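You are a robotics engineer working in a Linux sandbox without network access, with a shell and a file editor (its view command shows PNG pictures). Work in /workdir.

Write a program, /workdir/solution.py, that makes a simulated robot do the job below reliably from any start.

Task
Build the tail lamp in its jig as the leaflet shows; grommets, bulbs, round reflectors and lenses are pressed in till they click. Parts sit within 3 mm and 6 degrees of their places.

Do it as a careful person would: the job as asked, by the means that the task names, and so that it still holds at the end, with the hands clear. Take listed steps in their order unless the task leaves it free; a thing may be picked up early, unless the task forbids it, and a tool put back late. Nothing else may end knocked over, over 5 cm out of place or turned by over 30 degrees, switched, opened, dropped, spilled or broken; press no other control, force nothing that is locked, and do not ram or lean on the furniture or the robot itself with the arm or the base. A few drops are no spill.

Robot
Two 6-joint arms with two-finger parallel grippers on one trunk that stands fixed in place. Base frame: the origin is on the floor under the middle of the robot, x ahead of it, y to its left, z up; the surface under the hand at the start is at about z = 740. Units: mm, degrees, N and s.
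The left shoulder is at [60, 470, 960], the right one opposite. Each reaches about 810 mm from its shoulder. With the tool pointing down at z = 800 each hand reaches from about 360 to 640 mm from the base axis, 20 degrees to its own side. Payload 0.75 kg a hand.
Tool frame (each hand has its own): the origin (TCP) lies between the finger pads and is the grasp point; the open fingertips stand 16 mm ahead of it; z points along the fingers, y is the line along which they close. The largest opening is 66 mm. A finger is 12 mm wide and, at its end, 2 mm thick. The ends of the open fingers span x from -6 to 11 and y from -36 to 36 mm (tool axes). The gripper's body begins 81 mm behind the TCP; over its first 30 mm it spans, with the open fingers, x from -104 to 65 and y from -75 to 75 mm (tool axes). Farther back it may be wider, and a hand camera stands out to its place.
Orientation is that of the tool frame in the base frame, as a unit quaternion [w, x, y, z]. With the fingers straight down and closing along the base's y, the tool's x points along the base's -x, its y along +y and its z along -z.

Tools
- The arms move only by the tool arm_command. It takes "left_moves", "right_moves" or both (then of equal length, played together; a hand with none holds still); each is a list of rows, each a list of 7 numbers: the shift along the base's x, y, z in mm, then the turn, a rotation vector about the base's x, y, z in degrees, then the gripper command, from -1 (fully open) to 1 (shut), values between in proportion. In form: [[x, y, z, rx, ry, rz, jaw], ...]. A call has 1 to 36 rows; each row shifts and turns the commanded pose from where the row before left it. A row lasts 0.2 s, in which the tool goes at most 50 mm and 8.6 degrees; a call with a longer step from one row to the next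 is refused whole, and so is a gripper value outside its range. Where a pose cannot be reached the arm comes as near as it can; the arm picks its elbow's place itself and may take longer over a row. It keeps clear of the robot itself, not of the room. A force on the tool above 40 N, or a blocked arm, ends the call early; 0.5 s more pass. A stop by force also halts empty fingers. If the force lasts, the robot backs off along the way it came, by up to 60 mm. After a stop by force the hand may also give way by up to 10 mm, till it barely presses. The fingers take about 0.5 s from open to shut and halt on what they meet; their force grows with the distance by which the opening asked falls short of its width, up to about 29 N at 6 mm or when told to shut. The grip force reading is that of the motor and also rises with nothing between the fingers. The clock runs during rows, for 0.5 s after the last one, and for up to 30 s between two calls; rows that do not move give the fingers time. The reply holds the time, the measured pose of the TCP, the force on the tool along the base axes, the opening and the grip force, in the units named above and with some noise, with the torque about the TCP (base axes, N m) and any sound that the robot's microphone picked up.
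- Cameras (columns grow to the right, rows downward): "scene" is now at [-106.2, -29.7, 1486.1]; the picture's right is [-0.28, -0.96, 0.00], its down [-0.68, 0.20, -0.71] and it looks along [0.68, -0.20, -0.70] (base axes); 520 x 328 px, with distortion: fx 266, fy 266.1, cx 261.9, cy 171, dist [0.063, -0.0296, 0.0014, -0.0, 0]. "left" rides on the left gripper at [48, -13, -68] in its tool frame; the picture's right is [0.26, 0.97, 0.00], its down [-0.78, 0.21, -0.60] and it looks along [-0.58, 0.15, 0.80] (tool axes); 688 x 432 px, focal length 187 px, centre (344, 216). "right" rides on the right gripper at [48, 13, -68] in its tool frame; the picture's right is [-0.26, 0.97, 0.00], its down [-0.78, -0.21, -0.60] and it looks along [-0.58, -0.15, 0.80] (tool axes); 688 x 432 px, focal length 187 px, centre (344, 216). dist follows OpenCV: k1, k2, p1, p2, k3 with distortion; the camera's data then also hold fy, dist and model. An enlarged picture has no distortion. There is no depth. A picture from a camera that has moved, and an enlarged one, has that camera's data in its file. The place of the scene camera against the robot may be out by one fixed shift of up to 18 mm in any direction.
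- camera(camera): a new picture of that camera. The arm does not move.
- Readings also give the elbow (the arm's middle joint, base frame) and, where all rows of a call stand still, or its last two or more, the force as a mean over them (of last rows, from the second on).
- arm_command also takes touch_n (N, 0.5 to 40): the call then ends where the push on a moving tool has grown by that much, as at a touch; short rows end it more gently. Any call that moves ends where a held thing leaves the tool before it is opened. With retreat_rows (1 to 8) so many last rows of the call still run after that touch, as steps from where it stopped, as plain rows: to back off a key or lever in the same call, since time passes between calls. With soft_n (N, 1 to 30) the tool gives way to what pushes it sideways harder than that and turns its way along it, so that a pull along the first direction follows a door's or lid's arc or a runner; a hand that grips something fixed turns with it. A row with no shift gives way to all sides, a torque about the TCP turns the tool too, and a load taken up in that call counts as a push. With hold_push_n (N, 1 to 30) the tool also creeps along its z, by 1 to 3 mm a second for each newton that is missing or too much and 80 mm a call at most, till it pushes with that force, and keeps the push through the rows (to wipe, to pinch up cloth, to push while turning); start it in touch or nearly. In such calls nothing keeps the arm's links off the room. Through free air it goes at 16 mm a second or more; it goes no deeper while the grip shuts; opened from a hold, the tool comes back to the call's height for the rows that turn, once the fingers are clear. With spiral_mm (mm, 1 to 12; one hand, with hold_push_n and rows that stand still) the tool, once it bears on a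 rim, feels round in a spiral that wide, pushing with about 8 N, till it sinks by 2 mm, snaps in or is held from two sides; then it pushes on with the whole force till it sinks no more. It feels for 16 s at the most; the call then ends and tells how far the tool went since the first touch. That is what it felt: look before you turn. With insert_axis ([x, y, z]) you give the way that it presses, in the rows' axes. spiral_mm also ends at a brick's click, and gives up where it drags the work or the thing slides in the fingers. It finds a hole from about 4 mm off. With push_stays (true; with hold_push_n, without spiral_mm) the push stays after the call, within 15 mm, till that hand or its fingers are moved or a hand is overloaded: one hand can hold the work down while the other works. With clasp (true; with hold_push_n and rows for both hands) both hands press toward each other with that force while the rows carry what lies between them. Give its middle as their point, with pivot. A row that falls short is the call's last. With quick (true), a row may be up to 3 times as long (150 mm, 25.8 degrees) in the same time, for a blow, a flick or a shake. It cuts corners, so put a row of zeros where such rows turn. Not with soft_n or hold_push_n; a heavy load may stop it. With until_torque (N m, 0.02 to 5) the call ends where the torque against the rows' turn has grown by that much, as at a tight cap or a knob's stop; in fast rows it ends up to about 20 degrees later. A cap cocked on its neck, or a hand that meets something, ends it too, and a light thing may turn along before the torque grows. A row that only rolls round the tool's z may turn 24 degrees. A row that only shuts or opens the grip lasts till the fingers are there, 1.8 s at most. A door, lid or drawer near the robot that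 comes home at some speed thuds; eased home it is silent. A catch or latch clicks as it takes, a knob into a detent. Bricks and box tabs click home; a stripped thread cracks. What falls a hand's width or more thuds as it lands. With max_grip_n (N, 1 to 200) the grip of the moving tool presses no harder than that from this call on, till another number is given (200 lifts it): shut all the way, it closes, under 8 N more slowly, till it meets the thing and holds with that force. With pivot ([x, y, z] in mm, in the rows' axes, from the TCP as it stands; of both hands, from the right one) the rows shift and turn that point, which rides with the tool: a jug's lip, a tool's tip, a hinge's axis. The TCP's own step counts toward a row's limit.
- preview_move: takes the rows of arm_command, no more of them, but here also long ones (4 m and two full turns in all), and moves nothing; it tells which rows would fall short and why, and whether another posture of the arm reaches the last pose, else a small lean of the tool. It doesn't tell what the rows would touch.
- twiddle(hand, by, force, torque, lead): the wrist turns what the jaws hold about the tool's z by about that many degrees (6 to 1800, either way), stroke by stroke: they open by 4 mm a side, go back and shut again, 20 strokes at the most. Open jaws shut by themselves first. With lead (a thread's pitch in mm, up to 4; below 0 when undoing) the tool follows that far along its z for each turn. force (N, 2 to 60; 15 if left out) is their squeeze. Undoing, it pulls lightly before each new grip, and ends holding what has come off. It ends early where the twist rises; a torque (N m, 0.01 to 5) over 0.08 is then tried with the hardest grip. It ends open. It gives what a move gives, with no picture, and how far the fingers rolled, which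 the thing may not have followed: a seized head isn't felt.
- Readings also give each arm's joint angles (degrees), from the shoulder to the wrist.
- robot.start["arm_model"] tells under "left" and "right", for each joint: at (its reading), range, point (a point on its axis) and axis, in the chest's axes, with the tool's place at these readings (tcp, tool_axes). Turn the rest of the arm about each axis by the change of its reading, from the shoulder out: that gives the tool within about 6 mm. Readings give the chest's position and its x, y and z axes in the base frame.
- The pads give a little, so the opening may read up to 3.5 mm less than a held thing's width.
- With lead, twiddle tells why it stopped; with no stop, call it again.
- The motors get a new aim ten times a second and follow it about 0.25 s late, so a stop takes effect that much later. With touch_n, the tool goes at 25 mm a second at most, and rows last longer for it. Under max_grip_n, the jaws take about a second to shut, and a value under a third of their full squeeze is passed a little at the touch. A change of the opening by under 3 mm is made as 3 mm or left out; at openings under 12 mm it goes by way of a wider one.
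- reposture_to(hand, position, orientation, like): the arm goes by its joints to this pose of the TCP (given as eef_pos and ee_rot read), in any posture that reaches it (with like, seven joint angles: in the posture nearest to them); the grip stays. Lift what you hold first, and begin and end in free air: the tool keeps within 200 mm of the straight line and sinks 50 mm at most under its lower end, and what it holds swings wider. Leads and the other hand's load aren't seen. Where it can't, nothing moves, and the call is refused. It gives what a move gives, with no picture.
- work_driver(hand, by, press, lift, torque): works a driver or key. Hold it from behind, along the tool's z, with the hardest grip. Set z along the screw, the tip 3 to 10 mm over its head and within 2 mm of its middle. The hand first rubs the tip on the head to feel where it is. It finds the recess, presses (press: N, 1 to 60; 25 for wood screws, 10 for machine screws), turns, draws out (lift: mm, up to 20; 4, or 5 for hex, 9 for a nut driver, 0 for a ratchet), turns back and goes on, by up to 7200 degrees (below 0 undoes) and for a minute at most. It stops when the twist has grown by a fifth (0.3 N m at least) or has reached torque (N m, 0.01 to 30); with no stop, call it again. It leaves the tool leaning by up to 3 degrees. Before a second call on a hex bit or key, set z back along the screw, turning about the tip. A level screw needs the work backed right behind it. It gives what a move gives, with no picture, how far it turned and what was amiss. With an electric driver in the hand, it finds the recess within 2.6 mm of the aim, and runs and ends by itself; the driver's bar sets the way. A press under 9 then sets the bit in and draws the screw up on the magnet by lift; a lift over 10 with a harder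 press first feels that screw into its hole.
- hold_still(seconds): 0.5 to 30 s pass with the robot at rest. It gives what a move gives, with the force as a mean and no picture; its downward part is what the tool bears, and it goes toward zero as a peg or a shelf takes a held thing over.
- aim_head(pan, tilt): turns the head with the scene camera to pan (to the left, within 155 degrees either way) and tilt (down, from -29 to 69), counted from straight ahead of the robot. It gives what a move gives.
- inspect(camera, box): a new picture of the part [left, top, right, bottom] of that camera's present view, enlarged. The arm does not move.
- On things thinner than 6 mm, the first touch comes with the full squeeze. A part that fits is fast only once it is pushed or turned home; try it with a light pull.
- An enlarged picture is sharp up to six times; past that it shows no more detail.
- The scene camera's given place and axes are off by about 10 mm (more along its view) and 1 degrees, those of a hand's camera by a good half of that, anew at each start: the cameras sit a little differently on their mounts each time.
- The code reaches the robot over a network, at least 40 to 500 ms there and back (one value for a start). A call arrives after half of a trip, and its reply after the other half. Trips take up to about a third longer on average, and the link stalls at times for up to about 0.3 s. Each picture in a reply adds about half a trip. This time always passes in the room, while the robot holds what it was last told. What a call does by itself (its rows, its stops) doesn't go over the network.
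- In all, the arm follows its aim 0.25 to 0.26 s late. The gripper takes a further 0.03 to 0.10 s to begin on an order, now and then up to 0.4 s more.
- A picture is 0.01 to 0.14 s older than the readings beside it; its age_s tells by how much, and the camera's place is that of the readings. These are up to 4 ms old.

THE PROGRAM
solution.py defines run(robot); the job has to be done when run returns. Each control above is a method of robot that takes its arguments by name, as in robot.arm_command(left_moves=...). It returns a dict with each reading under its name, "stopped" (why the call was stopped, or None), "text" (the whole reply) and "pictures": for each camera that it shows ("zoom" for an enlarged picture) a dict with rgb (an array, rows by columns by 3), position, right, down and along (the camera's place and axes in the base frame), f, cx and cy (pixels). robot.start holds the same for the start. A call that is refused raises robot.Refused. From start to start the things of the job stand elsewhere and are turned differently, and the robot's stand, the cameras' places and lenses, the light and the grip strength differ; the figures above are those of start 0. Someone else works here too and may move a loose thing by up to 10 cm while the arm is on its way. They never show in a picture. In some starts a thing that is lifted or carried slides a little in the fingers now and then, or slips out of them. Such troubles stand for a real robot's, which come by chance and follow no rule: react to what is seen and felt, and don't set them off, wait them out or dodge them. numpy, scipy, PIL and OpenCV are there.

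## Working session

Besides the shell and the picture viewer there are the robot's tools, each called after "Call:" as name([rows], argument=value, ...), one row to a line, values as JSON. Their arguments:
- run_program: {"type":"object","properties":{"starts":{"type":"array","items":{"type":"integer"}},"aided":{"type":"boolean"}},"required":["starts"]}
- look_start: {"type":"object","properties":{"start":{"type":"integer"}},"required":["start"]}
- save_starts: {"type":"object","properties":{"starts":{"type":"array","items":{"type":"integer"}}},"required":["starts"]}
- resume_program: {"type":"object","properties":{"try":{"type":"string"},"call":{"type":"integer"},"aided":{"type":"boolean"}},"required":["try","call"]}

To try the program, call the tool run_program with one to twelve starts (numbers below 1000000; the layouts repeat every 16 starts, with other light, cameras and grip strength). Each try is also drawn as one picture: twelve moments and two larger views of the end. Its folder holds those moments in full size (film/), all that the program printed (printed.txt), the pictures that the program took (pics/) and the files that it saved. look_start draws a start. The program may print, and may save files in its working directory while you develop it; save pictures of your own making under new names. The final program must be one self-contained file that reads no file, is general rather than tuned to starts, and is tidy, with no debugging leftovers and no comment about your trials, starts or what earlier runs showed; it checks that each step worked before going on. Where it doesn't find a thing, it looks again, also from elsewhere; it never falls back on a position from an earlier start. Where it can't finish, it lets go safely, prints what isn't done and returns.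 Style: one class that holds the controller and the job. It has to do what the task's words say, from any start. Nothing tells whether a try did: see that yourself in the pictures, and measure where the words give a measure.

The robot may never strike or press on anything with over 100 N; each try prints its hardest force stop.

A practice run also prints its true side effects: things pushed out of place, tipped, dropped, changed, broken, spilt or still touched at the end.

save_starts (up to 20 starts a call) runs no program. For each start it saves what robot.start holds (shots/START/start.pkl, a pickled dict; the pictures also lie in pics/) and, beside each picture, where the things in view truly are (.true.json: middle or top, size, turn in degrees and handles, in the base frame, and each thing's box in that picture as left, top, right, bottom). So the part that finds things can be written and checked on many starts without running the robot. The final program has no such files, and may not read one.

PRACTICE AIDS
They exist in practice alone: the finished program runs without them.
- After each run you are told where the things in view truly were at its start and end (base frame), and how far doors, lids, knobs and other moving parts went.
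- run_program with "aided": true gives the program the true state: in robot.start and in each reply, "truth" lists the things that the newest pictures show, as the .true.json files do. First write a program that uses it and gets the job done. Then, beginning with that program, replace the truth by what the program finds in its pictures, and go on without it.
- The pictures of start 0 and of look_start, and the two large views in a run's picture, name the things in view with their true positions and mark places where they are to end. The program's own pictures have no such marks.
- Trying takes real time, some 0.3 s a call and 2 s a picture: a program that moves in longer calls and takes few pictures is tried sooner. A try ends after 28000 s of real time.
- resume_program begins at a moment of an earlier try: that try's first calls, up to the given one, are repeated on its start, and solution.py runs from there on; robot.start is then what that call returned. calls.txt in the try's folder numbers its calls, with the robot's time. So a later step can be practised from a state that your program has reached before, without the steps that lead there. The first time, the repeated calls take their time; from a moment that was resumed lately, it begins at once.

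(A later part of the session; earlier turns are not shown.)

```bash
cd /workdir && ls -la . src dev && wc src/*.py
```

```text
.:
total 108
drwxr-xr-x 10 agent agent  4096 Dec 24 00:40 .
drwxr-xr-x 22 root  root   4096 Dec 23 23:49 ..
drwxr-xr-x  2 agent agent  4096 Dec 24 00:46 __pycache__
drwxr-xr-x  2 agent agent  4096 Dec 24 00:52 dev
-rwxr-xr-x  1 agent agent   184 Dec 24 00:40 mk.sh
-rwxr-xr-x  1 agent agent   634 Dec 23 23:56 mont.py
-rw-r--r--  1 agent agent  1044 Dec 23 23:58 ortho.py
drwxr-xr-x  2 agent agent  4096 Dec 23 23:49 pics
drwxr-xr-x 32 agent agent  4096 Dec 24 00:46 runs
drwxr-xr-x 18 agent agent  4096 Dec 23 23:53 shots
-rw-r--r--  1 agent agent 48281 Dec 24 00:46 solution.py
drwxr-xr-x  2 agent agent  4096 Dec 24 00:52 src
drwxr-xr-x  3 agent agent  4096 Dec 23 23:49 start0
drwxr-xr-x  2 agent agent  4096 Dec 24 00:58 v

dev:
total 168
drwxr-xr-x  2 agent agent  4096 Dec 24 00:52 .
drwxr-xr-x 10 agent agent  4096 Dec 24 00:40 ..
-rw-r--r--  1 agent agent  1530 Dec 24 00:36 base.py
-rw-r--r--  1 agent agent   845 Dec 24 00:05 c1.py
-rw-r--r--  1 agent agent  1605 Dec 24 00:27 c10.py
-rw-r--r--  1 agent agent  1022 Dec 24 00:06 c2.py
-rw-r--r--  1 agent agent   904 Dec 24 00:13 c3.py
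-rw-r--r--  1 agent agent  1417 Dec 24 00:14 c4.py
-rw-r--r--  1 agent agent   977 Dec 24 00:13 c5.py
-rw-r--r--  1 agent agent  1042 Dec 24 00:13 c6.py
-rw-r--r--  1 agent agent  2621 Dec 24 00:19 c7.py
-rw-r--r--  1 agent agent  2586 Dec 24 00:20 c8.py
-rw-r--r--  1 agent agent  1880 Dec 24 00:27 c9.py
-rw-r--r--  1 agent agent   804 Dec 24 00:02 e1.py
-rw-r--r--  1 agent agent  1455 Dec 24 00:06 e2.py
-rw-r--r--  1 agent agent   882 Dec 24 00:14 e3.py
-rw-r--r--  1 agent agent  1460 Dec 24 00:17 e4.py
-rw-r--r--  1 agent agent  1159 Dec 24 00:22 e5.py
-rw-r--r--  1 agent agent   674 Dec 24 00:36 ed.py
-rw-r--r--  1 agent agent   750 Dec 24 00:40 harness.py
-rw-r--r--  1 agent agent 26599 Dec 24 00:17 jigviews.pkl
-rw-r--r--  1 agent agent  3766 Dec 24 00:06 kin.py
-rw-r--r--  1 agent agent  4703 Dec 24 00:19 lib.py
-rw-r--r--  1 agent agent  5439 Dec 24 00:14 mounts.pkl
-rw-r--r--  1 agent agent   195 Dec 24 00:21 t1.py
-rw-r--r--  1 agent agent   773 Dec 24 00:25 t2.py
-rw-r--r--  1 agent agent  1388 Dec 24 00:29 t3.py
-rw-r--r--  1 agent agent  1741 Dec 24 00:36 t4.py
-rw-r--r--  1 agent agent   939 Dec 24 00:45 t5.py
-rw-r--r--  1 agent agent  1067 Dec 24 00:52 t6.py
-rw-r--r--  1 agent agent 10588 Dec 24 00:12 vis.py
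-rw-r--r--  1 agent agent  1280 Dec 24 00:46 x1.py

src:
total 88
drwxr-xr-x  2 agent agent  4096 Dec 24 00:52 .
drwxr-xr-x 10 agent agent  4096 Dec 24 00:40 ..
-rw-r--r--  1 agent agent  4540 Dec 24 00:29 a_geo.py
-rw-r--r--  1 agent agent 10545 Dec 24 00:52 b_shapes.py
-rw-r--r--  1 agent agent 13931 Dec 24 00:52 c_vis.py
-rw-r--r--  1 agent agent 18352 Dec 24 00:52 d_class.py
-rw-r--r--  1 agent agent  5582 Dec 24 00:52 e_move.py
-rw-r--r--  1 agent agent  5838 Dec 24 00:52 f_plan.py
-rw-r--r--  1 agent agent  7019 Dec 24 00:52 g_job.py
  130   654  4540 src/a_geo.py
  196  1501 10545 src/b_shapes.py
  267  1934 13931 src/c_vis.py
  325  2085 18352 src/d_class.py
  108   678  5582 src/e_move.py
   95   687  5838 src/f_plan.py
  128   768  7019 src/g_job.py
 1249  8307 65807 total
```

```bash
cd /workdir && cat src/a_geo.py src/b_shapes.py
```

```text
"""Builds the tail lamp in its jig.

Things are found by colour in the head camera's view and located by fitting their outlines. One Kalman filter
holds their poses together with the errors of the arms and cameras. A planner picks the hand, the grasp and any
regrasp; every grasp and every fit is checked by feel and by sight. Units are mm, degrees, N and s.
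"""
from types import SimpleNamespace as Record

import cv2
import numpy as np
from numpy.linalg import inv, norm
from scipy.spatial.transform import Rotation

# ---------------------------------------------------------------- geometry


def rot(vector):
    return cv2.Rodrigues(np.radians(np.asarray(vector, float)))[0]


def rotvec(R):
    return Rotation.from_matrix(R[..., :3, :3]).as_rotvec(degrees=True)


def pose(position=(0, 0, 0), R=np.eye(3)):
    T = np.eye(4)
    T[:3, :3], T[:3, 3] = R, position
    return T


def shift(x=0, y=0, z=0):
    return pose((x, y, z))


def turn(x=0, y=0, z=0):
    return pose(R=rot((x, y, z)))


def unit(v):
    return v / np.maximum(norm(v, axis=-1, keepdims=True), 1e-9)


def apply(T, points):
    return np.asarray(points, float) @ T[:3, :3].T + T[:3, 3]


def nudge(T, step):
    return T @ pose(step[:3], rot(step[3:]))


def gap(A, B):
    """The step that nudges pose A onto pose B."""
    D = inv(A) @ B
    return np.r_[D[:3, 3], rotvec(D)]


def adjoint(T):
    """Turns a small step in the axes of T into the same step in the outer axes."""
    A = np.zeros((6, 6))
    A[:3, :3] = A[3:, 3:] = T[:3, :3]
    A[:3, 3:] = np.radians(np.cross(T[:3, 3], T[:3, :3].T).T)
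    return A


def lean(T):
    return np.degrees(np.arccos(np.clip(T[..., 2, 2], -1, 1)))


def bearing(v):
    return np.degrees(np.arctan2(v[..., 1], v[..., 0]))


# ---------------------------------------------------------------- the robot

HANDS = 'left', 'right'
SHOULDER = {'left': np.array([60, 470, 960.]), 'right': np.array([60, -470, 960.])}
MOUNT = {'left': pose([48, -13, -68], rot([-31.16, -23.92, 72.4])),
         'right': pose([48, 13, -68], rot([-25.7, -33.45, 100.85]))}
JOINT_AXES = 2, 1, 1, 2, 1, 2
LINKS = (0, 0, 0), (60, 0, 300), (0, 0, 300), (0, 0, 0), (0, 0, 0), (0, 0, 199.8)
STIFFNESS = np.array([0.75, 4.63, 3.96, 0.18, 0.65, 0.18])  # N m per degree
PINCH = np.array([4, 0, 12.])  # where the finger pads bear, in the tool frame
BENCH = 740


def chain(hand, joints):
    """The tool pose, and the step of the tool (in its own axes) for one degree of each joint."""
    T, screws = pose(SHOULDER[hand]), []
    for axis, angle, link in zip(JOINT_AXES, joints, LINKS):
        screws.append(adjoint(T)[:, 3 + axis])
        T = T @ turn(*np.eye(3)[axis] * angle) @ pose(link)
    return T, adjoint(inv(T)) @ np.transpose(screws)


def forward(hand, joints):
    T = pose(SHOULDER[hand])
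    for axis, angle, link in zip(JOINT_AXES, joints, LINKS):
        T = T @ turn(*np.eye(3)[axis] * angle) @ pose(link)
    return T


def inverse(hand, T):
    """Joint angles for one or many tool poses; out of reach the elbow comes out straight."""
    wrist = T[..., :3, 3] - LINKS[5][2] * T[..., :3, 2] - SHOULDER[hand]
    upper, fore, span = norm(LINKS[1]), LINKS[2][2], norm(wrist, axis=-1)
    crook = np.arctan2(LINKS[1][0], LINKS[1][2])
    waist = np.arctan2(wrist[..., 1], wrist[..., 0])
    elbow = np.arccos(np.clip((span ** 2 - upper ** 2 - fore ** 2) / (2 * upper * fore), -1, 1)) + crook
    shoulder = (np.arccos(wrist[..., 2] / span) - crook
                - np.arccos(np.clip((span ** 2 + upper ** 2 - fore ** 2) / (2 * upper * span), -1, 1)))
    M = Rotation.from_euler('ZY', np.stack([waist, shoulder + elbow], -1)).inv().as_matrix() @ T[..., :3, :3]
    return np.degrees(np.stack([waist, shoulder, elbow, np.arctan2(M[..., 1, 2], M[..., 0, 2]),
                                np.arccos(M[..., 2, 2].clip(-1, 1)), np.arctan2(M[..., 2, 1], -M[..., 2, 0])], -1))


def strain(hand, T):
    """How awkward tool poses are for an arm: about 0 when easy, infinite when out of its range."""
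    q = inverse(hand, T)
    room = np.minimum(q - [-120, -60, 29, -115, 14, -165], [120, 67, 150, 115, 118, 165] - q)
    cost = (np.maximum(1 - room / [1, 3, 18, 70, 20, 30], 0) ** 2).sum(-1)
    return np.where((room > 0).all(-1), cost, np.inf)


def torques(hand, joints, force, point=PINCH):
    """Joint torques (N m) that put a force (base axes) on a point of the tool."""
    T, J = chain(hand, joints)
    f = np.asarray(force, float) @ T[:3, :3]
    return (np.degrees(f @ J[:3]) + np.cross(point, f) @ J[3:]) / 1000


# ---------------------------------------------------------------- shapes


def loft(colour, rings):
    """A solid skinned over rings of points."""
    V = np.asarray(rings, float)
    W = np.roll(V, -1, 1)
    quads = np.stack([V[:-1], W[:-1], W[1:], V[1:]], 2).reshape(-1, 4, 3)
    areas = np.cross(quads[:, 2] - quads[:, 0], quads[:, 3] - quads[:, 1]) / 2
    normals = unit(areas)
    face = np.arange(len(quads)).reshape(len(V) - 1, -1)
    first = 0 if np.allclose(V[0], V[-1]) else 1
    ends = np.concatenate([np.stack([V, W], 2)[first:-1].reshape(-1, 2, 3),
                           np.stack([V[:-1], V[1:]], 2).reshape(-1, 2, 3)])
    sides = np.concatenate([np.stack([face, np.roll(face, 1, 0)], 2)[first:].reshape(-1, 2),
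                            np.stack([face, np.roll(face, 1, 1)], 2).reshape(-1, 2)])
    centre = (V.min((0, 1)) + V.max((0, 1))) / 2
    return Record(colour=colour, points=V.reshape(-1, 3), quads=quads, areas=areas, normals=normals, ends=ends,
                  sides=sides, sharp=(normals[sides[:, 0]] * normals[sides[:, 1]]).sum(1) < 0.8,
                  centre=centre, radius=norm(V - centre, axis=2).max())


def lathe(colour, profile, x=0, y=0, facets=32):
    a = np.arange(facets) * 2 * np.pi / facets
    circle = np.c_[np.cos(a), np.sin(a), 0 * a] * (1 + 3.3 / facets ** 2)
    return loft(colour, [circle * r + (x, y, z) for r, z in profile])


def tube(colour, inner, outer, low, high, x=0, y=0):
    return lathe(colour, [(inner, low), (outer, low), (outer, high), (inner, high), (inner, low)], x, y, 24)


def plate(colour, outline, low, high):
    edge = np.asarray(outline, float)
    hub = edge * 0 + edge.mean(0)
    return loft(colour, [np.c_[ring, np.full(len(edge), z)]
                         for ring, z in ((hub, low), (edge, low), (edge, high), (hub, high))])


def block(colour, a, b, low, high, x=0, y=0):
    return plate(colour, [(x + a, y + b), (x - a, y + b), (x - a, y - b), (x + a, y - b)], low, high)


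def rounded(colour, profile, x=0):
    """A solid of rounded rectangles, each given as half length, half width, corner radius and height."""
    a = np.radians([k * 90 + t for k in range(4) for t in (0, 30, 60, 90)])
    sx, sy = np.repeat([1, -1, -1, 1], 4), np.repeat([1, 1, -1, -1], 4)
    return loft(colour, [np.c_[x + sx * (long - r) + r * np.cos(a), sy * (wide - r) + r * np.sin(a), np.full(16, z)]
                         for long, wide, r, z in profile])


def finger_shape(opening):
    rings = np.array([[(27, 24, -62), (-29, 24, -62), (-29, 7.7, -62), (27, 7.7, -62)],
                      [(18.04, 21.94, -30), (-17.4, 21.94, -30), (-17.4, 4.51, -30), (18.04, 4.51, -30)],
                      [(8.93, 1.66, 16), (-1.03, 1.66, 15.6), (-1.03, -0.07, 15.6), (8.93, -0.07, 16)],
                      [(4, 0.8, 15.8)] * 4]) + (0, opening / 2, 0)
    return [loft('dark', (rings[rows] * (1, side, 1))[:, ::side])
            for rows in (slice(1, 4), slice(0, 2)) for side in (1, -1)]


def jig_shape():
    pin = [(0, 8), (4, 8), (4, 24.5), (1.5, 31.5), (0, 31.5)]
    return ([block('brown', 137.3, 80.6, 0, 8, 0, -11), block('white', 118, 26, 8, 20, 0, 4),
             block('white', 50, 16, 8, 20, 0, -60)]
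            + [tube('white', 9, 14, 8, 20, x, 48) for x in (-92, 0, 92)]
            + [lathe(None, pin, side * x, y, 12)
               for side in (-1, 1) for x, y in ((46, 38.5), (128.5, 4.5), (94, -59.6))])


def housing_shape():
    solids = [plate('dark', [(124, 34), (-124, 34), (-124, -30), (-58, -82), (58, -82), (124, -30)], 0, 4)]
    solids += [tube('dark', 7.65, 14, 1, 5.1, x, 48) for x in (-92, 0, 92)]
    solids += [tube('dark', 3, 11.9, 4, 12.2, x, -58) for x in (-30, 30)]
    for x in (-92, -27, 27, 92):
        solids += [tube('dark', 0, 14.1, 4, 14, x), tube(None, 0, 11, 14, 21.9, x),
                   block(None, 8, 2.45, 21.9, 21.91, x)]
    wall = (6, 5.8, 4), (0, 3, 4), (0, 3, 23), (3.3, 1.6, 23), (3.3, 1.6, 28), (4.25, 1.6, 30), (6, 5.8, 30), (6, 5.8, 4)
    return solids + [rounded('dark', [(half - inset, 28.05 - inset, r, z) for inset, r, z in wall], x)
                     for x, half in ((-92, 29.05), (0, 58.05), (92, 29.05))]


def lens_shape(colour, half):
    top = [(half - 5 + 5 * np.cos(a), 23 + 5 * np.cos(a), 3, 31 + 5 * np.sin(a)) for a in np.linspace(0, np.pi / 2, 5)]
    return [rounded(colour, [(0, 0, 0, 0), (half, 28, 3, 0), *top, (0, 0, 0, 36)])]


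def bulb_shape(colour):
    dome = [(10 * np.cos(a), 32.3 + 9.7 * np.sin(a)) for a in np.linspace(0, np.pi / 2, 7)]
    return [lathe(colour, [(0, 14), (10, 14), *dome]), tube(None, 0, 9.8, 12, 14), block(None, 7.9, 2.2, 0, 12)]


def bulb_tray_shape():
    solids = [block('wood', 153.5, 139.6, 0, 9)]
    for y in (-108, -36, 36, 108):
        solids += [tube('wood', 0, 9.6, 9, 12.5, 104, y), tube('dark', 0, 10.8, 9, 21.2, 30, y),
                   block(None, 2.3, 8, 21.2, 21.21, 30, y)]
    for y in (-80, 0, 80):
        solids += [tube('dark', 8, 12, 9, 16, -39, y), tube('dark', 4.5, 8.7, 9, 23, -106.5, y)]
    return solids


def kind(shape, symmetry=1, rests=(0,)):
    """symmetry: the number of like turns about z, 0 for a round thing; rests: the tilts at which it lies still."""
    points = np.concatenate([solid.points for solid in shape])
    centre = (points.min(0) + points.max(0)) / 2
    return Record(shape=shape, colour=shape[0].colour, symmetry=symmetry, points=points, centre=centre,
                  height=points[:, 2].max(), radius=norm(points - centre, axis=1).max(), rests=np.array(rests))


KINDS = {
    'jig': kind(jig_shape()),
    'bulb tray': kind(bulb_tray_shape()),
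    'lens tray': kind([block('wood', 155.5, 139.6, 0, 9)] + [tube('dark', 3.3, 7.5, 9, 18, -113, y) for y in (19, 97)]),
    'housing': kind(housing_shape()),
    'grommet': kind([lathe('dark', [(5.2, 0), (6, 0), (7.5, 1.4), (7.5, 8.7), (11, 8.7), (11, 15.3), (9.8, 16.5),
                                    (5.2, 16.5), (5.2, 0)])], 0, (0, 65, 90, 180)),
    'collar': kind([lathe('brass', [(3.1, 0), (3.3, 0), (4.3, 1), (4.3, 14.25), (9, 14.25), (9, 16), (6.6, 16),
                                    (6.6, 24), (3.1, 24), (3.1, 0)])], 0, (0, 71, 107, 180)),
    'bowl': kind([lathe('chrome', [(11.4, 0), (14, 0), (14, 7), (18.85, 11), (20.9, 16), (21, 20), (21, 26), (19.4, 26),
                                   (19.4, 16.5), (17.5, 12), (11.4, 5.4), (11.4, 0)], facets=40)], 0, (0, 66, 180)),
    'white bulb': kind(bulb_shape('white'), 2, (0, 90)),
    'amber bulb': kind(bulb_shape('amber'), 2, (0, 90)),
    'reflector': kind([lathe('red', [(0, 8.4), (20, 8.4), (20, 17.8), (0, 17.8)], facets=40),
                       lathe('dark', [(0, 0), (1.8, 0), (3, 2.7), (3, 8.4), (0, 8.4)], facets=16)], 0, (0, 25, 90, 180)),
    'red lens': kind(lens_shape('red', 58), 2),
    'amber lens': kind(lens_shape('amber', 29), 2),
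}


# The steps of the leaflet after the housing: each part with its place in the housing's frame.
SEATS = ([('grommet', shift(x, 48, -3.6)) for x in (-92, 0, 92)]
         + [('collar', shift(x, 48, -1.4)) for x in (-92, 0, 92)]
         + [('bowl', shift(x, 0, 14)) for x in (-92, -27, 27, 92)]
         + [('white bulb', shift(x, 0, 10)) for x in (-27, 27)]
         + [('amber bulb', shift(x, 0, 10)) for x in (-92, 92)]
         + [('reflector', shift(x, -58, 3.8)) for x in (-30, 30)]
         + [('red lens', shift(0, 0, 23))]
         + [('amber lens', shift(x, 0, 23)) for x in (-92, 92)])
NEST = shift(0, 0, 20)  # the housing in the jig's frame
FIXTURES = 'jig', 'bulb tray', 'lens tray'


def attitudes(model):
    """The ways in which a thing may lie, in two lists: the usual and the rest."""
    if model.radius > 40:
        return [[turn(z=a) for a in range(0, 360 // model.symmetry, 10)]]
    spins = range(0, 180, 15) if model.symmetry else [0]
    tilts = (30, 60, 90) if model.symmetry else (25, 47, 68, 90, 108, 145)
    return [[turn(z=a) for a in spins] + [turn(x=180)] * (180 in model.rests),
            [turn(z=a) @ turn(x=tilt) @ turn(z=spin) for tilt in tilts for a in range(0, 360, 20) for spin in spins[::4]]]


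# How each part is handled: its width between the fingers, the height down to which they reach, how far above
# its place it meets the lead-in, and the push (N) that takes it home; those with `clicks` snap in.
HANDLING = {
    'jig': Record(width=52, low=10.5, entry=0, push=0, clicks=False),
    'housing': Record(width=56, low=10, entry=11.5, push=6, clicks=False),
    'grommet': Record(width=22, low=10.5, entry=8.7, push=26, clicks=True),
    'collar': Record(width=13.2, low=17.5, entry=14.3, push=10, clicks=False),
    'bowl': Record(width=42, low=18.5, entry=8, push=6, clicks=False),
    'white bulb': Record(width=20, low=26, entry=12, push=22, clicks=True),
    'amber bulb': Record(width=20, low=26, entry=12, push=22, clicks=True),
    'reflector': Record(width=40, low=10, entry=8.4, push=24, clicks=True),
    'red lens': Record(width=56, low=20, entry=7, push=26, clicks=True),
    'amber lens': Record(width=56, low=20, entry=7, push=26, clicks=True),
}


def grasps(name):
    """Tool poses in a part's frame: round its axis, and tilted about the line on which the fingers close."""
    model, low, poses = KINDS[name], HANDLING[name].low, []
    for azimuth in range(0, 360, 180 if model.radius > 40 else 10):
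        for tilt in np.arange(-180, 180, 7.5):
            a = np.radians(tilt)
            height = min(low + 4 * max(np.cos(a), 0) + 5 * abs(np.sin(a)), model.height - 1) if abs(tilt) < 70 else low + 3
            poses.append(shift(z=height) @ turn(z=azimuth) @ turn(y=180 - tilt) @ pose(-PINCH))
    return np.array(poses)


def likenesses(model):
    """The turns that leave a thing looking the same."""
    return np.array([turn(z=a) for a in range(0, 360, 360 // (model.symmetry or 36))])


def hand_points(opening):
    """Points on the fingers, and on the gripper's body and camera, in the tool frame."""
    fingers = []
    for z in (16, 13, 9, 4, -2, -10, -20, -30, -45, -62):
        left, right, inner, outer = (np.interp(z, [-62, -30, 16], edge) for edge in
                                     ((-29, -17.4, -1), (27, 18, 9), (7.7, 4.5, 0), (24, 22, 1.7)))
        fingers += [(x, side * (opening / 2 + y), z) for x in np.linspace(left, right, 3 if z > 0 else 5)
                    for y in (inner, outer) for side in (-1, 1)]
    body = [np.mgrid[-104:65:15j, -75:75:13j, -81:-80], np.mgrid[36:62:3j, -36:36:7j, -60:-59]]
    return np.array(fingers), np.hstack([part.reshape(3, -1) for part in body]).T
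```

```bash
cd /workdir && cat src/c_vis.py
```

```text
# ---------------------------------------------------------------- outlines in pictures
# Poses here are in the camera's frame. `blockers` are (shape, pose) pairs that may hide a thing, and
# `around` gives them for any pose of that thing.


def project(view, points):
    return view.f * points[..., :2] / np.maximum(points[..., 2:], 1) + view.centre


def hidden(points, blockers):
    """Which of the points lie behind a solid."""
    out, distance = np.zeros(len(points), bool), norm(points, axis=1)
    for shape, T in blockers:
        eye, rays = inv(T)[:3, 3], unit(points) @ T[:3, :3]
        centres = np.array([solid.centre for solid in shape]) - eye
        grazed = (centres ** 2).sum(1) - (rays @ centres.T) ** 2 < [solid.radius ** 2 for solid in shape]
        for k in np.flatnonzero(grazed.any(0)):
            solid, near = shape[k], np.flatnonzero(grazed[:, k] & ~out)
            height = ((solid.quads[:, 0] - eye) * solid.normals).sum(1)
            front = height < 0
            if len(near) and front.any():
                Q = solid.quads[front] - eye
                fans = np.cross(Q, np.roll(Q, -1, 1)).transpose(1, 2, 0)
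                i, j = np.nonzero((rays[near] @ fans <= 1e-6).all(0))
                depth = height[front][j] / np.minimum((rays[near[i]] * solid.normals[front][j]).sum(1), -1e-9)
                out[near[i[depth < distance[near[i]] - 0.8]]] = True
    return out


def visible(view, points, blockers):
    """Indices of the points that show in the picture."""
    uv = project(view, points)
    inside = np.flatnonzero((points[:, 2] > 15) & (uv > 3).all(1) & (uv < view.size - 4).all(1))
    return inside[~hidden(points[inside], blockers)]


def outline(view, shape, T, blockers=(), step=6):
    """Points and directions (in the thing's frame) along its visible edges, and their spacing in pixels."""
    eye, ends = inv(T)[:3, 3], []
    for solid in shape:
        facing = (((eye - solid.quads[:, 0]) * solid.normals).sum(1) > 0)[solid.sides]
        ends.append(solid.ends[(facing[:, 0] != facing[:, 1]) | (facing[:, 0] & solid.sharp)])
    ends = np.concatenate(ends)
    E = apply(T, ends)
    length = norm(unit(E[:, 0]) - unit(E[:, 1]), axis=1) * view.f + 1e-6
    total = np.cumsum(length)
    step = min(step, total[-1] / 200)
    at = np.arange(step / 2, total[-1], step)
    i = np.searchsorted(total, at)
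    t, d = 1 - (total[i] - at) / length[i], norm(E[i], axis=2)
    t = t * d[:, 0] / (t * d[:, 0] + (1 - t) * d[:, 1])
    along = ends[i, 1] - ends[i, 0]
    points = ends[i, 0] + t[:, None] * along
    seen = visible(view, apply(T, points), [*blockers, (shape, T)])
    return points[seen], unit(along[seen]), step


def edge_normals(view, T, points, along):
    uv = project(view, apply(T, points))
    tangent = unit(project(view, apply(T, points + 0.1 * along)) - uv)
    return uv, np.c_[-tangent[:, 1], tangent[:, 0]]


def edge_motion(view, T, points, normals):
    """Pixels that each point moves along its normal for a small step of the thing."""
    C = apply(T, points)
    g = view.f / C[:, 2:] * np.c_[normals, -(normals * C[:, :2]).sum(1) / C[:, 2]] @ T[:3, :3]
    return np.c_[g, np.radians(np.cross(points, g))]


def make_view(camera, rgb, f, cx, cy):
    """A picture with its gradients and, for twelve edge directions, the distance to the nearest such edge."""
    image = cv2.GaussianBlur(np.log(rgb.astype('f4') + 25), (0, 0), 0.9)
    gx, gy = cv2.Sobel(image, -1, 1, 0) / 8, cv2.Sobel(image, -1, 0, 1) / 8
    xx, yy, xy = (gx * gx).sum(2), (gy * gy).sum(2), (gx * gy).sum(2)
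    angle, size = 0.5 * np.arctan2(2 * xy, xx - yy), np.sqrt(xx + yy) * 1e4
    edges = cv2.Canny((size * np.cos(angle)).astype('i2'), (size * np.sin(angle)).astype('i2'), 300, 600,
                      L2gradient=True) > 0
    layers = [~(edges & (np.abs(np.cos(angle - k * np.pi / 12)) > 0.96)) for k in range(12)]
    distances = [cv2.distanceTransform(layer.astype('u1'), cv2.DIST_L2, 3).clip(0, 255).round().astype('u1')
                 for layer in layers]
    return Record(camera=camera, rgb=rgb, f=f, centre=np.array([cx, cy]) - 0.5, size=np.array(rgb.shape[1::-1]),
                  gradients=(gx, gy), distances=np.array(distances))


def nearest_edges(view, uv, normals, reach):
    """For each outline point the offset to the best picture edge along its normal, and how clean that edge is."""
    s = np.arange(-reach - 1, reach + 1.1, 0.5)
    at = (uv[:, None] + s[:, None] * normals[:, None]).astype('f4')
    aside = np.c_[normals[:, 1], -normals[:, 0]].astype('f4')[:, None]
    gx, gy = (sum(cv2.remap(g, at + k * aside, None, cv2.INTER_CUBIC) for k in (-1.5, 0, 1.5)) / 3
              for g in view.gradients)
    a, b = normals[:, 0, None, None], normals[:, 1, None, None]
    across, along = norm(gx * a + gy * b, axis=2), norm(gx * b - gy * a, axis=2)
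    middle = across[:, 1:-1]
    clean = np.maximum(middle - 1.5 * along[:, 1:-1], 0)
    good = clean ** 2 / (clean ** 2 + 0.022 ** 2) * (middle >= across[:, :-2]) * (middle > across[:, 2:])
    k = (good * clean ** 0.3 * np.exp(-1.5 * (s[1:-1] / reach) ** 2)).argmax(1)
    i = np.arange(len(k))
    before, peak, after = across[i, k], across[i, k + 1], across[i, k + 2]
    fine = 0.25 * (after - before) / np.maximum(2 * peak - before - after, 1e-6)
    return s[k + 1] + fine.clip(-0.25, 0.25), good[i, k]


def search(view, shape, T, around, spread, count=5000):
    """The three poses within about `spread` (a covariance's root) of T whose outline lies best on picture edges."""
    points, along, _ = outline(view, shape, T, around(T))
    if len(points) < 8:
        return [T]
    pick = np.linspace(0, len(points) - 1, min(len(points), 110)).astype(int)
    points = points[pick]
    uv, normals = edge_normals(view, T, points, along[pick])
    width, height = view.size
    layer = np.round(bearing(normals) / 15).astype(int) % 12 * height * width
    Ju, Jv = (edge_motion(view, T, points, normals * 0 + axis) @ spread for axis in np.eye(2))
    metric = (Ju.T @ Ju + Jv.T @ Jv) / len(points)
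    random = np.random.default_rng(0)
    Z = random.standard_normal((count, 6)) * np.linspace(0, 1.5, count)[:, None] ** 0.3
    for blur, keep in zip(np.geomspace(max(np.sqrt(np.trace(metric)) / 5, 2.5), 1.5, 5), (40, 20, 12, 8, 3)):
        u, v = uv[:, 0] + 0.5 + Z @ Ju.T, uv[:, 1] + 0.5 + Z @ Jv.T
        d = view.distances.ravel()[layer + v.clip(0, height - 1).astype(int) * width + u.clip(0, width - 1).astype(int)]
        Z = Z[np.argsort(0.004 * (Z ** 2).sum(1) - (1 / (1 + (d / blur) ** 2)).mean(1))[:1000]]
        best = []
        while len(Z) and len(best) < keep:
            best.append(Z[0])
            Z = Z[((Z - Z[0]) @ metric * (Z - Z[0])).sum(1) > (1.5 * blur) ** 2]
        jitter = np.linalg.cholesky(inv(metric / (0.6 * blur) ** 2 + 4 * np.eye(6)))
        Z = np.repeat(best, count // 2 // len(best), 0)
        Z = np.vstack([best, Z + random.standard_normal(Z.shape) @ jitter.T])
    return [nudge(T, spread @ z) for z in best]


def refine(view, model, T, around, spread):
    """Draws an outline onto the picture's edges; gives the pose, the share that matches and the information won."""
    start, prior = T, inv(spread @ spread.T)
    free = np.array([1, 1, 1, 1, 1, model.symmetry > 0])
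    for reach in (5, 3.5, 2.5, 2):
        points, along, spacing = outline(view, model.shape, T, around(T))
        if len(points) < 12:
            return Record(T=start, score=0, length=0, information=np.zeros((6, 6)))
        uv, normals = edge_normals(view, T, points, along)
        offset, good = nearest_edges(view, uv, normals, reach)
        J, back, step = edge_motion(view, T, points, normals) * free, gap(T, start), np.zeros(6)
        for scale in reach * np.array([1, 0.6, 0.4, 0.35]):
            weight = good / (1 + ((offset - J @ step) / scale) ** 2) ** 2 / scale ** 2 / (1 + good.sum() / 15)
            step = np.linalg.solve(J.T * weight @ J + prior, J.T @ (weight * offset) + prior @ back)
        T = nudge(T, step)
    noise = np.hypot(0.45, 0.09 * view.f / apply(T, points)[:, 2])
    weight = good / (1 + ((offset - J @ step) / (1.5 * noise)) ** 4)
    return Record(T=T, score=weight.sum() / (len(weight) + 5), length=len(weight) * spacing,
                  information=J.T * (weight / noise ** 2) @ J / (1 + weight.sum() / 10))


def locate(view, model, T, around, spread):
    fits = [refine(view, model, guess, around, spread) for guess in search(view, model.shape, T, around, spread)]
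    return max(fits, key=lambda fit: fit.score - 0.003 * (np.linalg.solve(spread, gap(T, fit.T)) ** 2).sum())


def stitch(tiles):
    """Joins enlarged pictures of one camera, evening out their exposure; gives rgb, f, cx and cy."""
    f, (height, width) = tiles[0]['f'], tiles[0]['rgb'].shape[:2]
    cx, cy = (max(tile[key] for tile in tiles) for key in ('cx', 'cy'))
    size = int(cx - min(tile['cx'] for tile in tiles) + width), int(cy - min(tile['cy'] for tile in tiles) + height)
    total, weight = np.zeros((*size[::-1], 3), 'f4'), np.zeros((*size[::-1], 1), 'f4')
    feather = np.outer(*[np.minimum(np.arange(n), np.arange(n)[::-1]).clip(0.01, 8) for n in (height, width)])
    for tile in tiles:
        k = f / tile['f']
        M = np.array([[k, 0, cx - 0.5 - k * (tile['cx'] - 0.5)], [0, k, cy - 0.5 - k * (tile['cy'] - 0.5)]])
        image = cv2.warpAffine(tile['rgb'].astype('f4'), M, size, flags=cv2.INTER_CUBIC, borderMode=cv2.BORDER_REPLICATE)
        share = cv2.warpAffine(feather.astype('f4'), M, size)[..., None]
        both = ((share > 1) & (weight > 1))[..., 0]
        if both.any():
            image *= np.median(total[both] / weight[both] / np.maximum(image[both], 1), axis=0)
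        total += share * image
        weight += share
    return (total / np.maximum(weight, 1e-6)).clip(0, 255).astype('u1'), f, cx, cy


# ---------------------------------------------------------------- colours

BENCH_GREEN = 116, 149, 127
# Lowest and highest log(red / green), log(blue / green) and log(green), each less that of the green bench.
COLOURS = {
    'bench': ((-0.15, -0.08, -1.2), (0.1, 0.08, 0.4)),
    'wood': ((0.36, -0.21, -0.6), (0.47, -0.07, 0.5)),
    'brown': ((0.62, -0.2, -0.9), (0.84, -0.04, -0.2)),
    'dark': ((0.16, -0.02, -3), (0.4, 0.26, -0.5)),
    'white': ((0.2, 0.02, 0.2), (0.35, 0.2, 2)),
    'chrome': ((0.14, -0.03, -0.5), (0.35, 0.2, 2)),
    'brass': ((0.28, -1, -0.7), (0.52, -0.27, 0.5)),
    'amber': ((0.53, -3, -0.6), (1, -0.26, 0.6)),
    'red': ((0.88, -0.2, -1.5), (3, 0.3, 0.3)),
}


def colour_maps(rgb):
    """For each colour, how well every pixel matches it (0 to 1)."""
    log = np.log(cv2.GaussianBlur(rgb.astype('f4'), (0, 0), 1) + 8)
    green = log[..., 1] - np.maximum(log[..., 0], log[..., 2] - 0.05) > 0.08
    bench = np.median(log[green], 0) if green.mean() > 0.03 else np.log(np.float32(BENCH_GREEN))
    r, g, b = np.moveaxis(log - bench, 2, 0)
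    hue = np.dstack([r - g, b - g, g])
    margin = np.float32([0.05, 0.05, 0.12])
    return {name: (1 - np.maximum(low - hue, hue - high) / margin).min(2).clip(0, 1).astype('f2')
            for name, (low, high) in zip(COLOURS, np.float32(list(COLOURS.values())))}


def sample(image, uv):
    u, v = np.moveaxis(np.round(uv).astype(int), -1, 0)
    return image[v.clip(0, image.shape[0] - 1), u.clip(0, image.shape[1] - 1)]


def skin(view, model, T, blockers):
    """Pixels spread over those visible faces of a thing that have its main colour."""
    solids = [solid for solid in model.shape if solid.colour == model.colour]
    quads = np.concatenate([solid.quads for solid in solids])
    weight = (np.concatenate([solid.areas for solid in solids]) @ inv(T)[:3, 3]).clip(0)
    random = np.random.default_rng(0)
    mix = random.dirichlet([0.5] * 4, 80)[..., None]
    points = apply(T, (quads[random.choice(len(quads), 80, p=weight / weight.sum())] * mix).sum(1))
    return project(view, points[visible(view, points, [*blockers, (model.shape, T)])])


def silhouette(view, things, grow):
    mask = np.zeros(view.size[::-1], 'u1')
    for shape, T in things:
        for solid in shape:
            hull = cv2.convexHull(project(view, apply(T, solid.points)).round().astype('i4'))
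            cv2.fillConvexPoly(mask, hull, 1)
            cv2.polylines(mask, [hull], True, 1, 2 * round(grow) + 1)
    return mask


def disc(radius):
    span = np.arange(-int(radius), int(radius) + 1)
    return (np.hypot(span, span[:, None]) <= radius + 0.3).astype('u1')


def blobs(image, radius, count):
    """Centres of the strongest patches of about that radius."""
    k = max(1, int(radius / 6))
    small = cv2.resize(image.astype('f4'), None, fx=1 / k, fy=1 / k, interpolation=cv2.INTER_AREA)
    inner, outer = (cv2.GaussianBlur(small, (0, 0), s * radius / k) for s in (0.45, 0.9))
    response, centres = inner - 0.9 * outer, []
    for _ in range(count):
        _, peak, _, at = cv2.minMaxLoc(response)
        if peak < 0.08:
            break
        centres.append((np.array(at) + 0.5) * k - 0.5)
        cv2.circle(response, at, int(1.1 * radius / k), 0, -1)
    return centres


def slide(view, model, T, blockers, colour, reach):
    """Shifts a guess across the picture by up to `reach` pixels to where edges and colour match best."""
    points, along, _ = outline(view, model.shape, T, blockers, 30)
    patch = skin(view, model, T, blockers)
    if len(points) < 12 or len(patch) < 8:
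        return 0, T
    uv, normals = edge_normals(view, T, points, along)
    grid = np.mgrid[-1:1:15j, -1:1:15j].reshape(2, -1).T[:, None] * reach
    u, v = np.moveaxis((uv + grid + 0.5).clip(0, view.size - 1).astype(int), -1, 0)
    d = view.distances[np.round(bearing(normals) / 15).astype(int) % 12, v, u]
    score = (1 / (1 + (d / max(2, reach / 7)) ** 2)).mean(1) + 0.5 * sample(colour, patch + grid).mean(1)
    return score.max(), shift(*grid[score.argmax(), 0] * T[2, 3] / view.f) @ T
```

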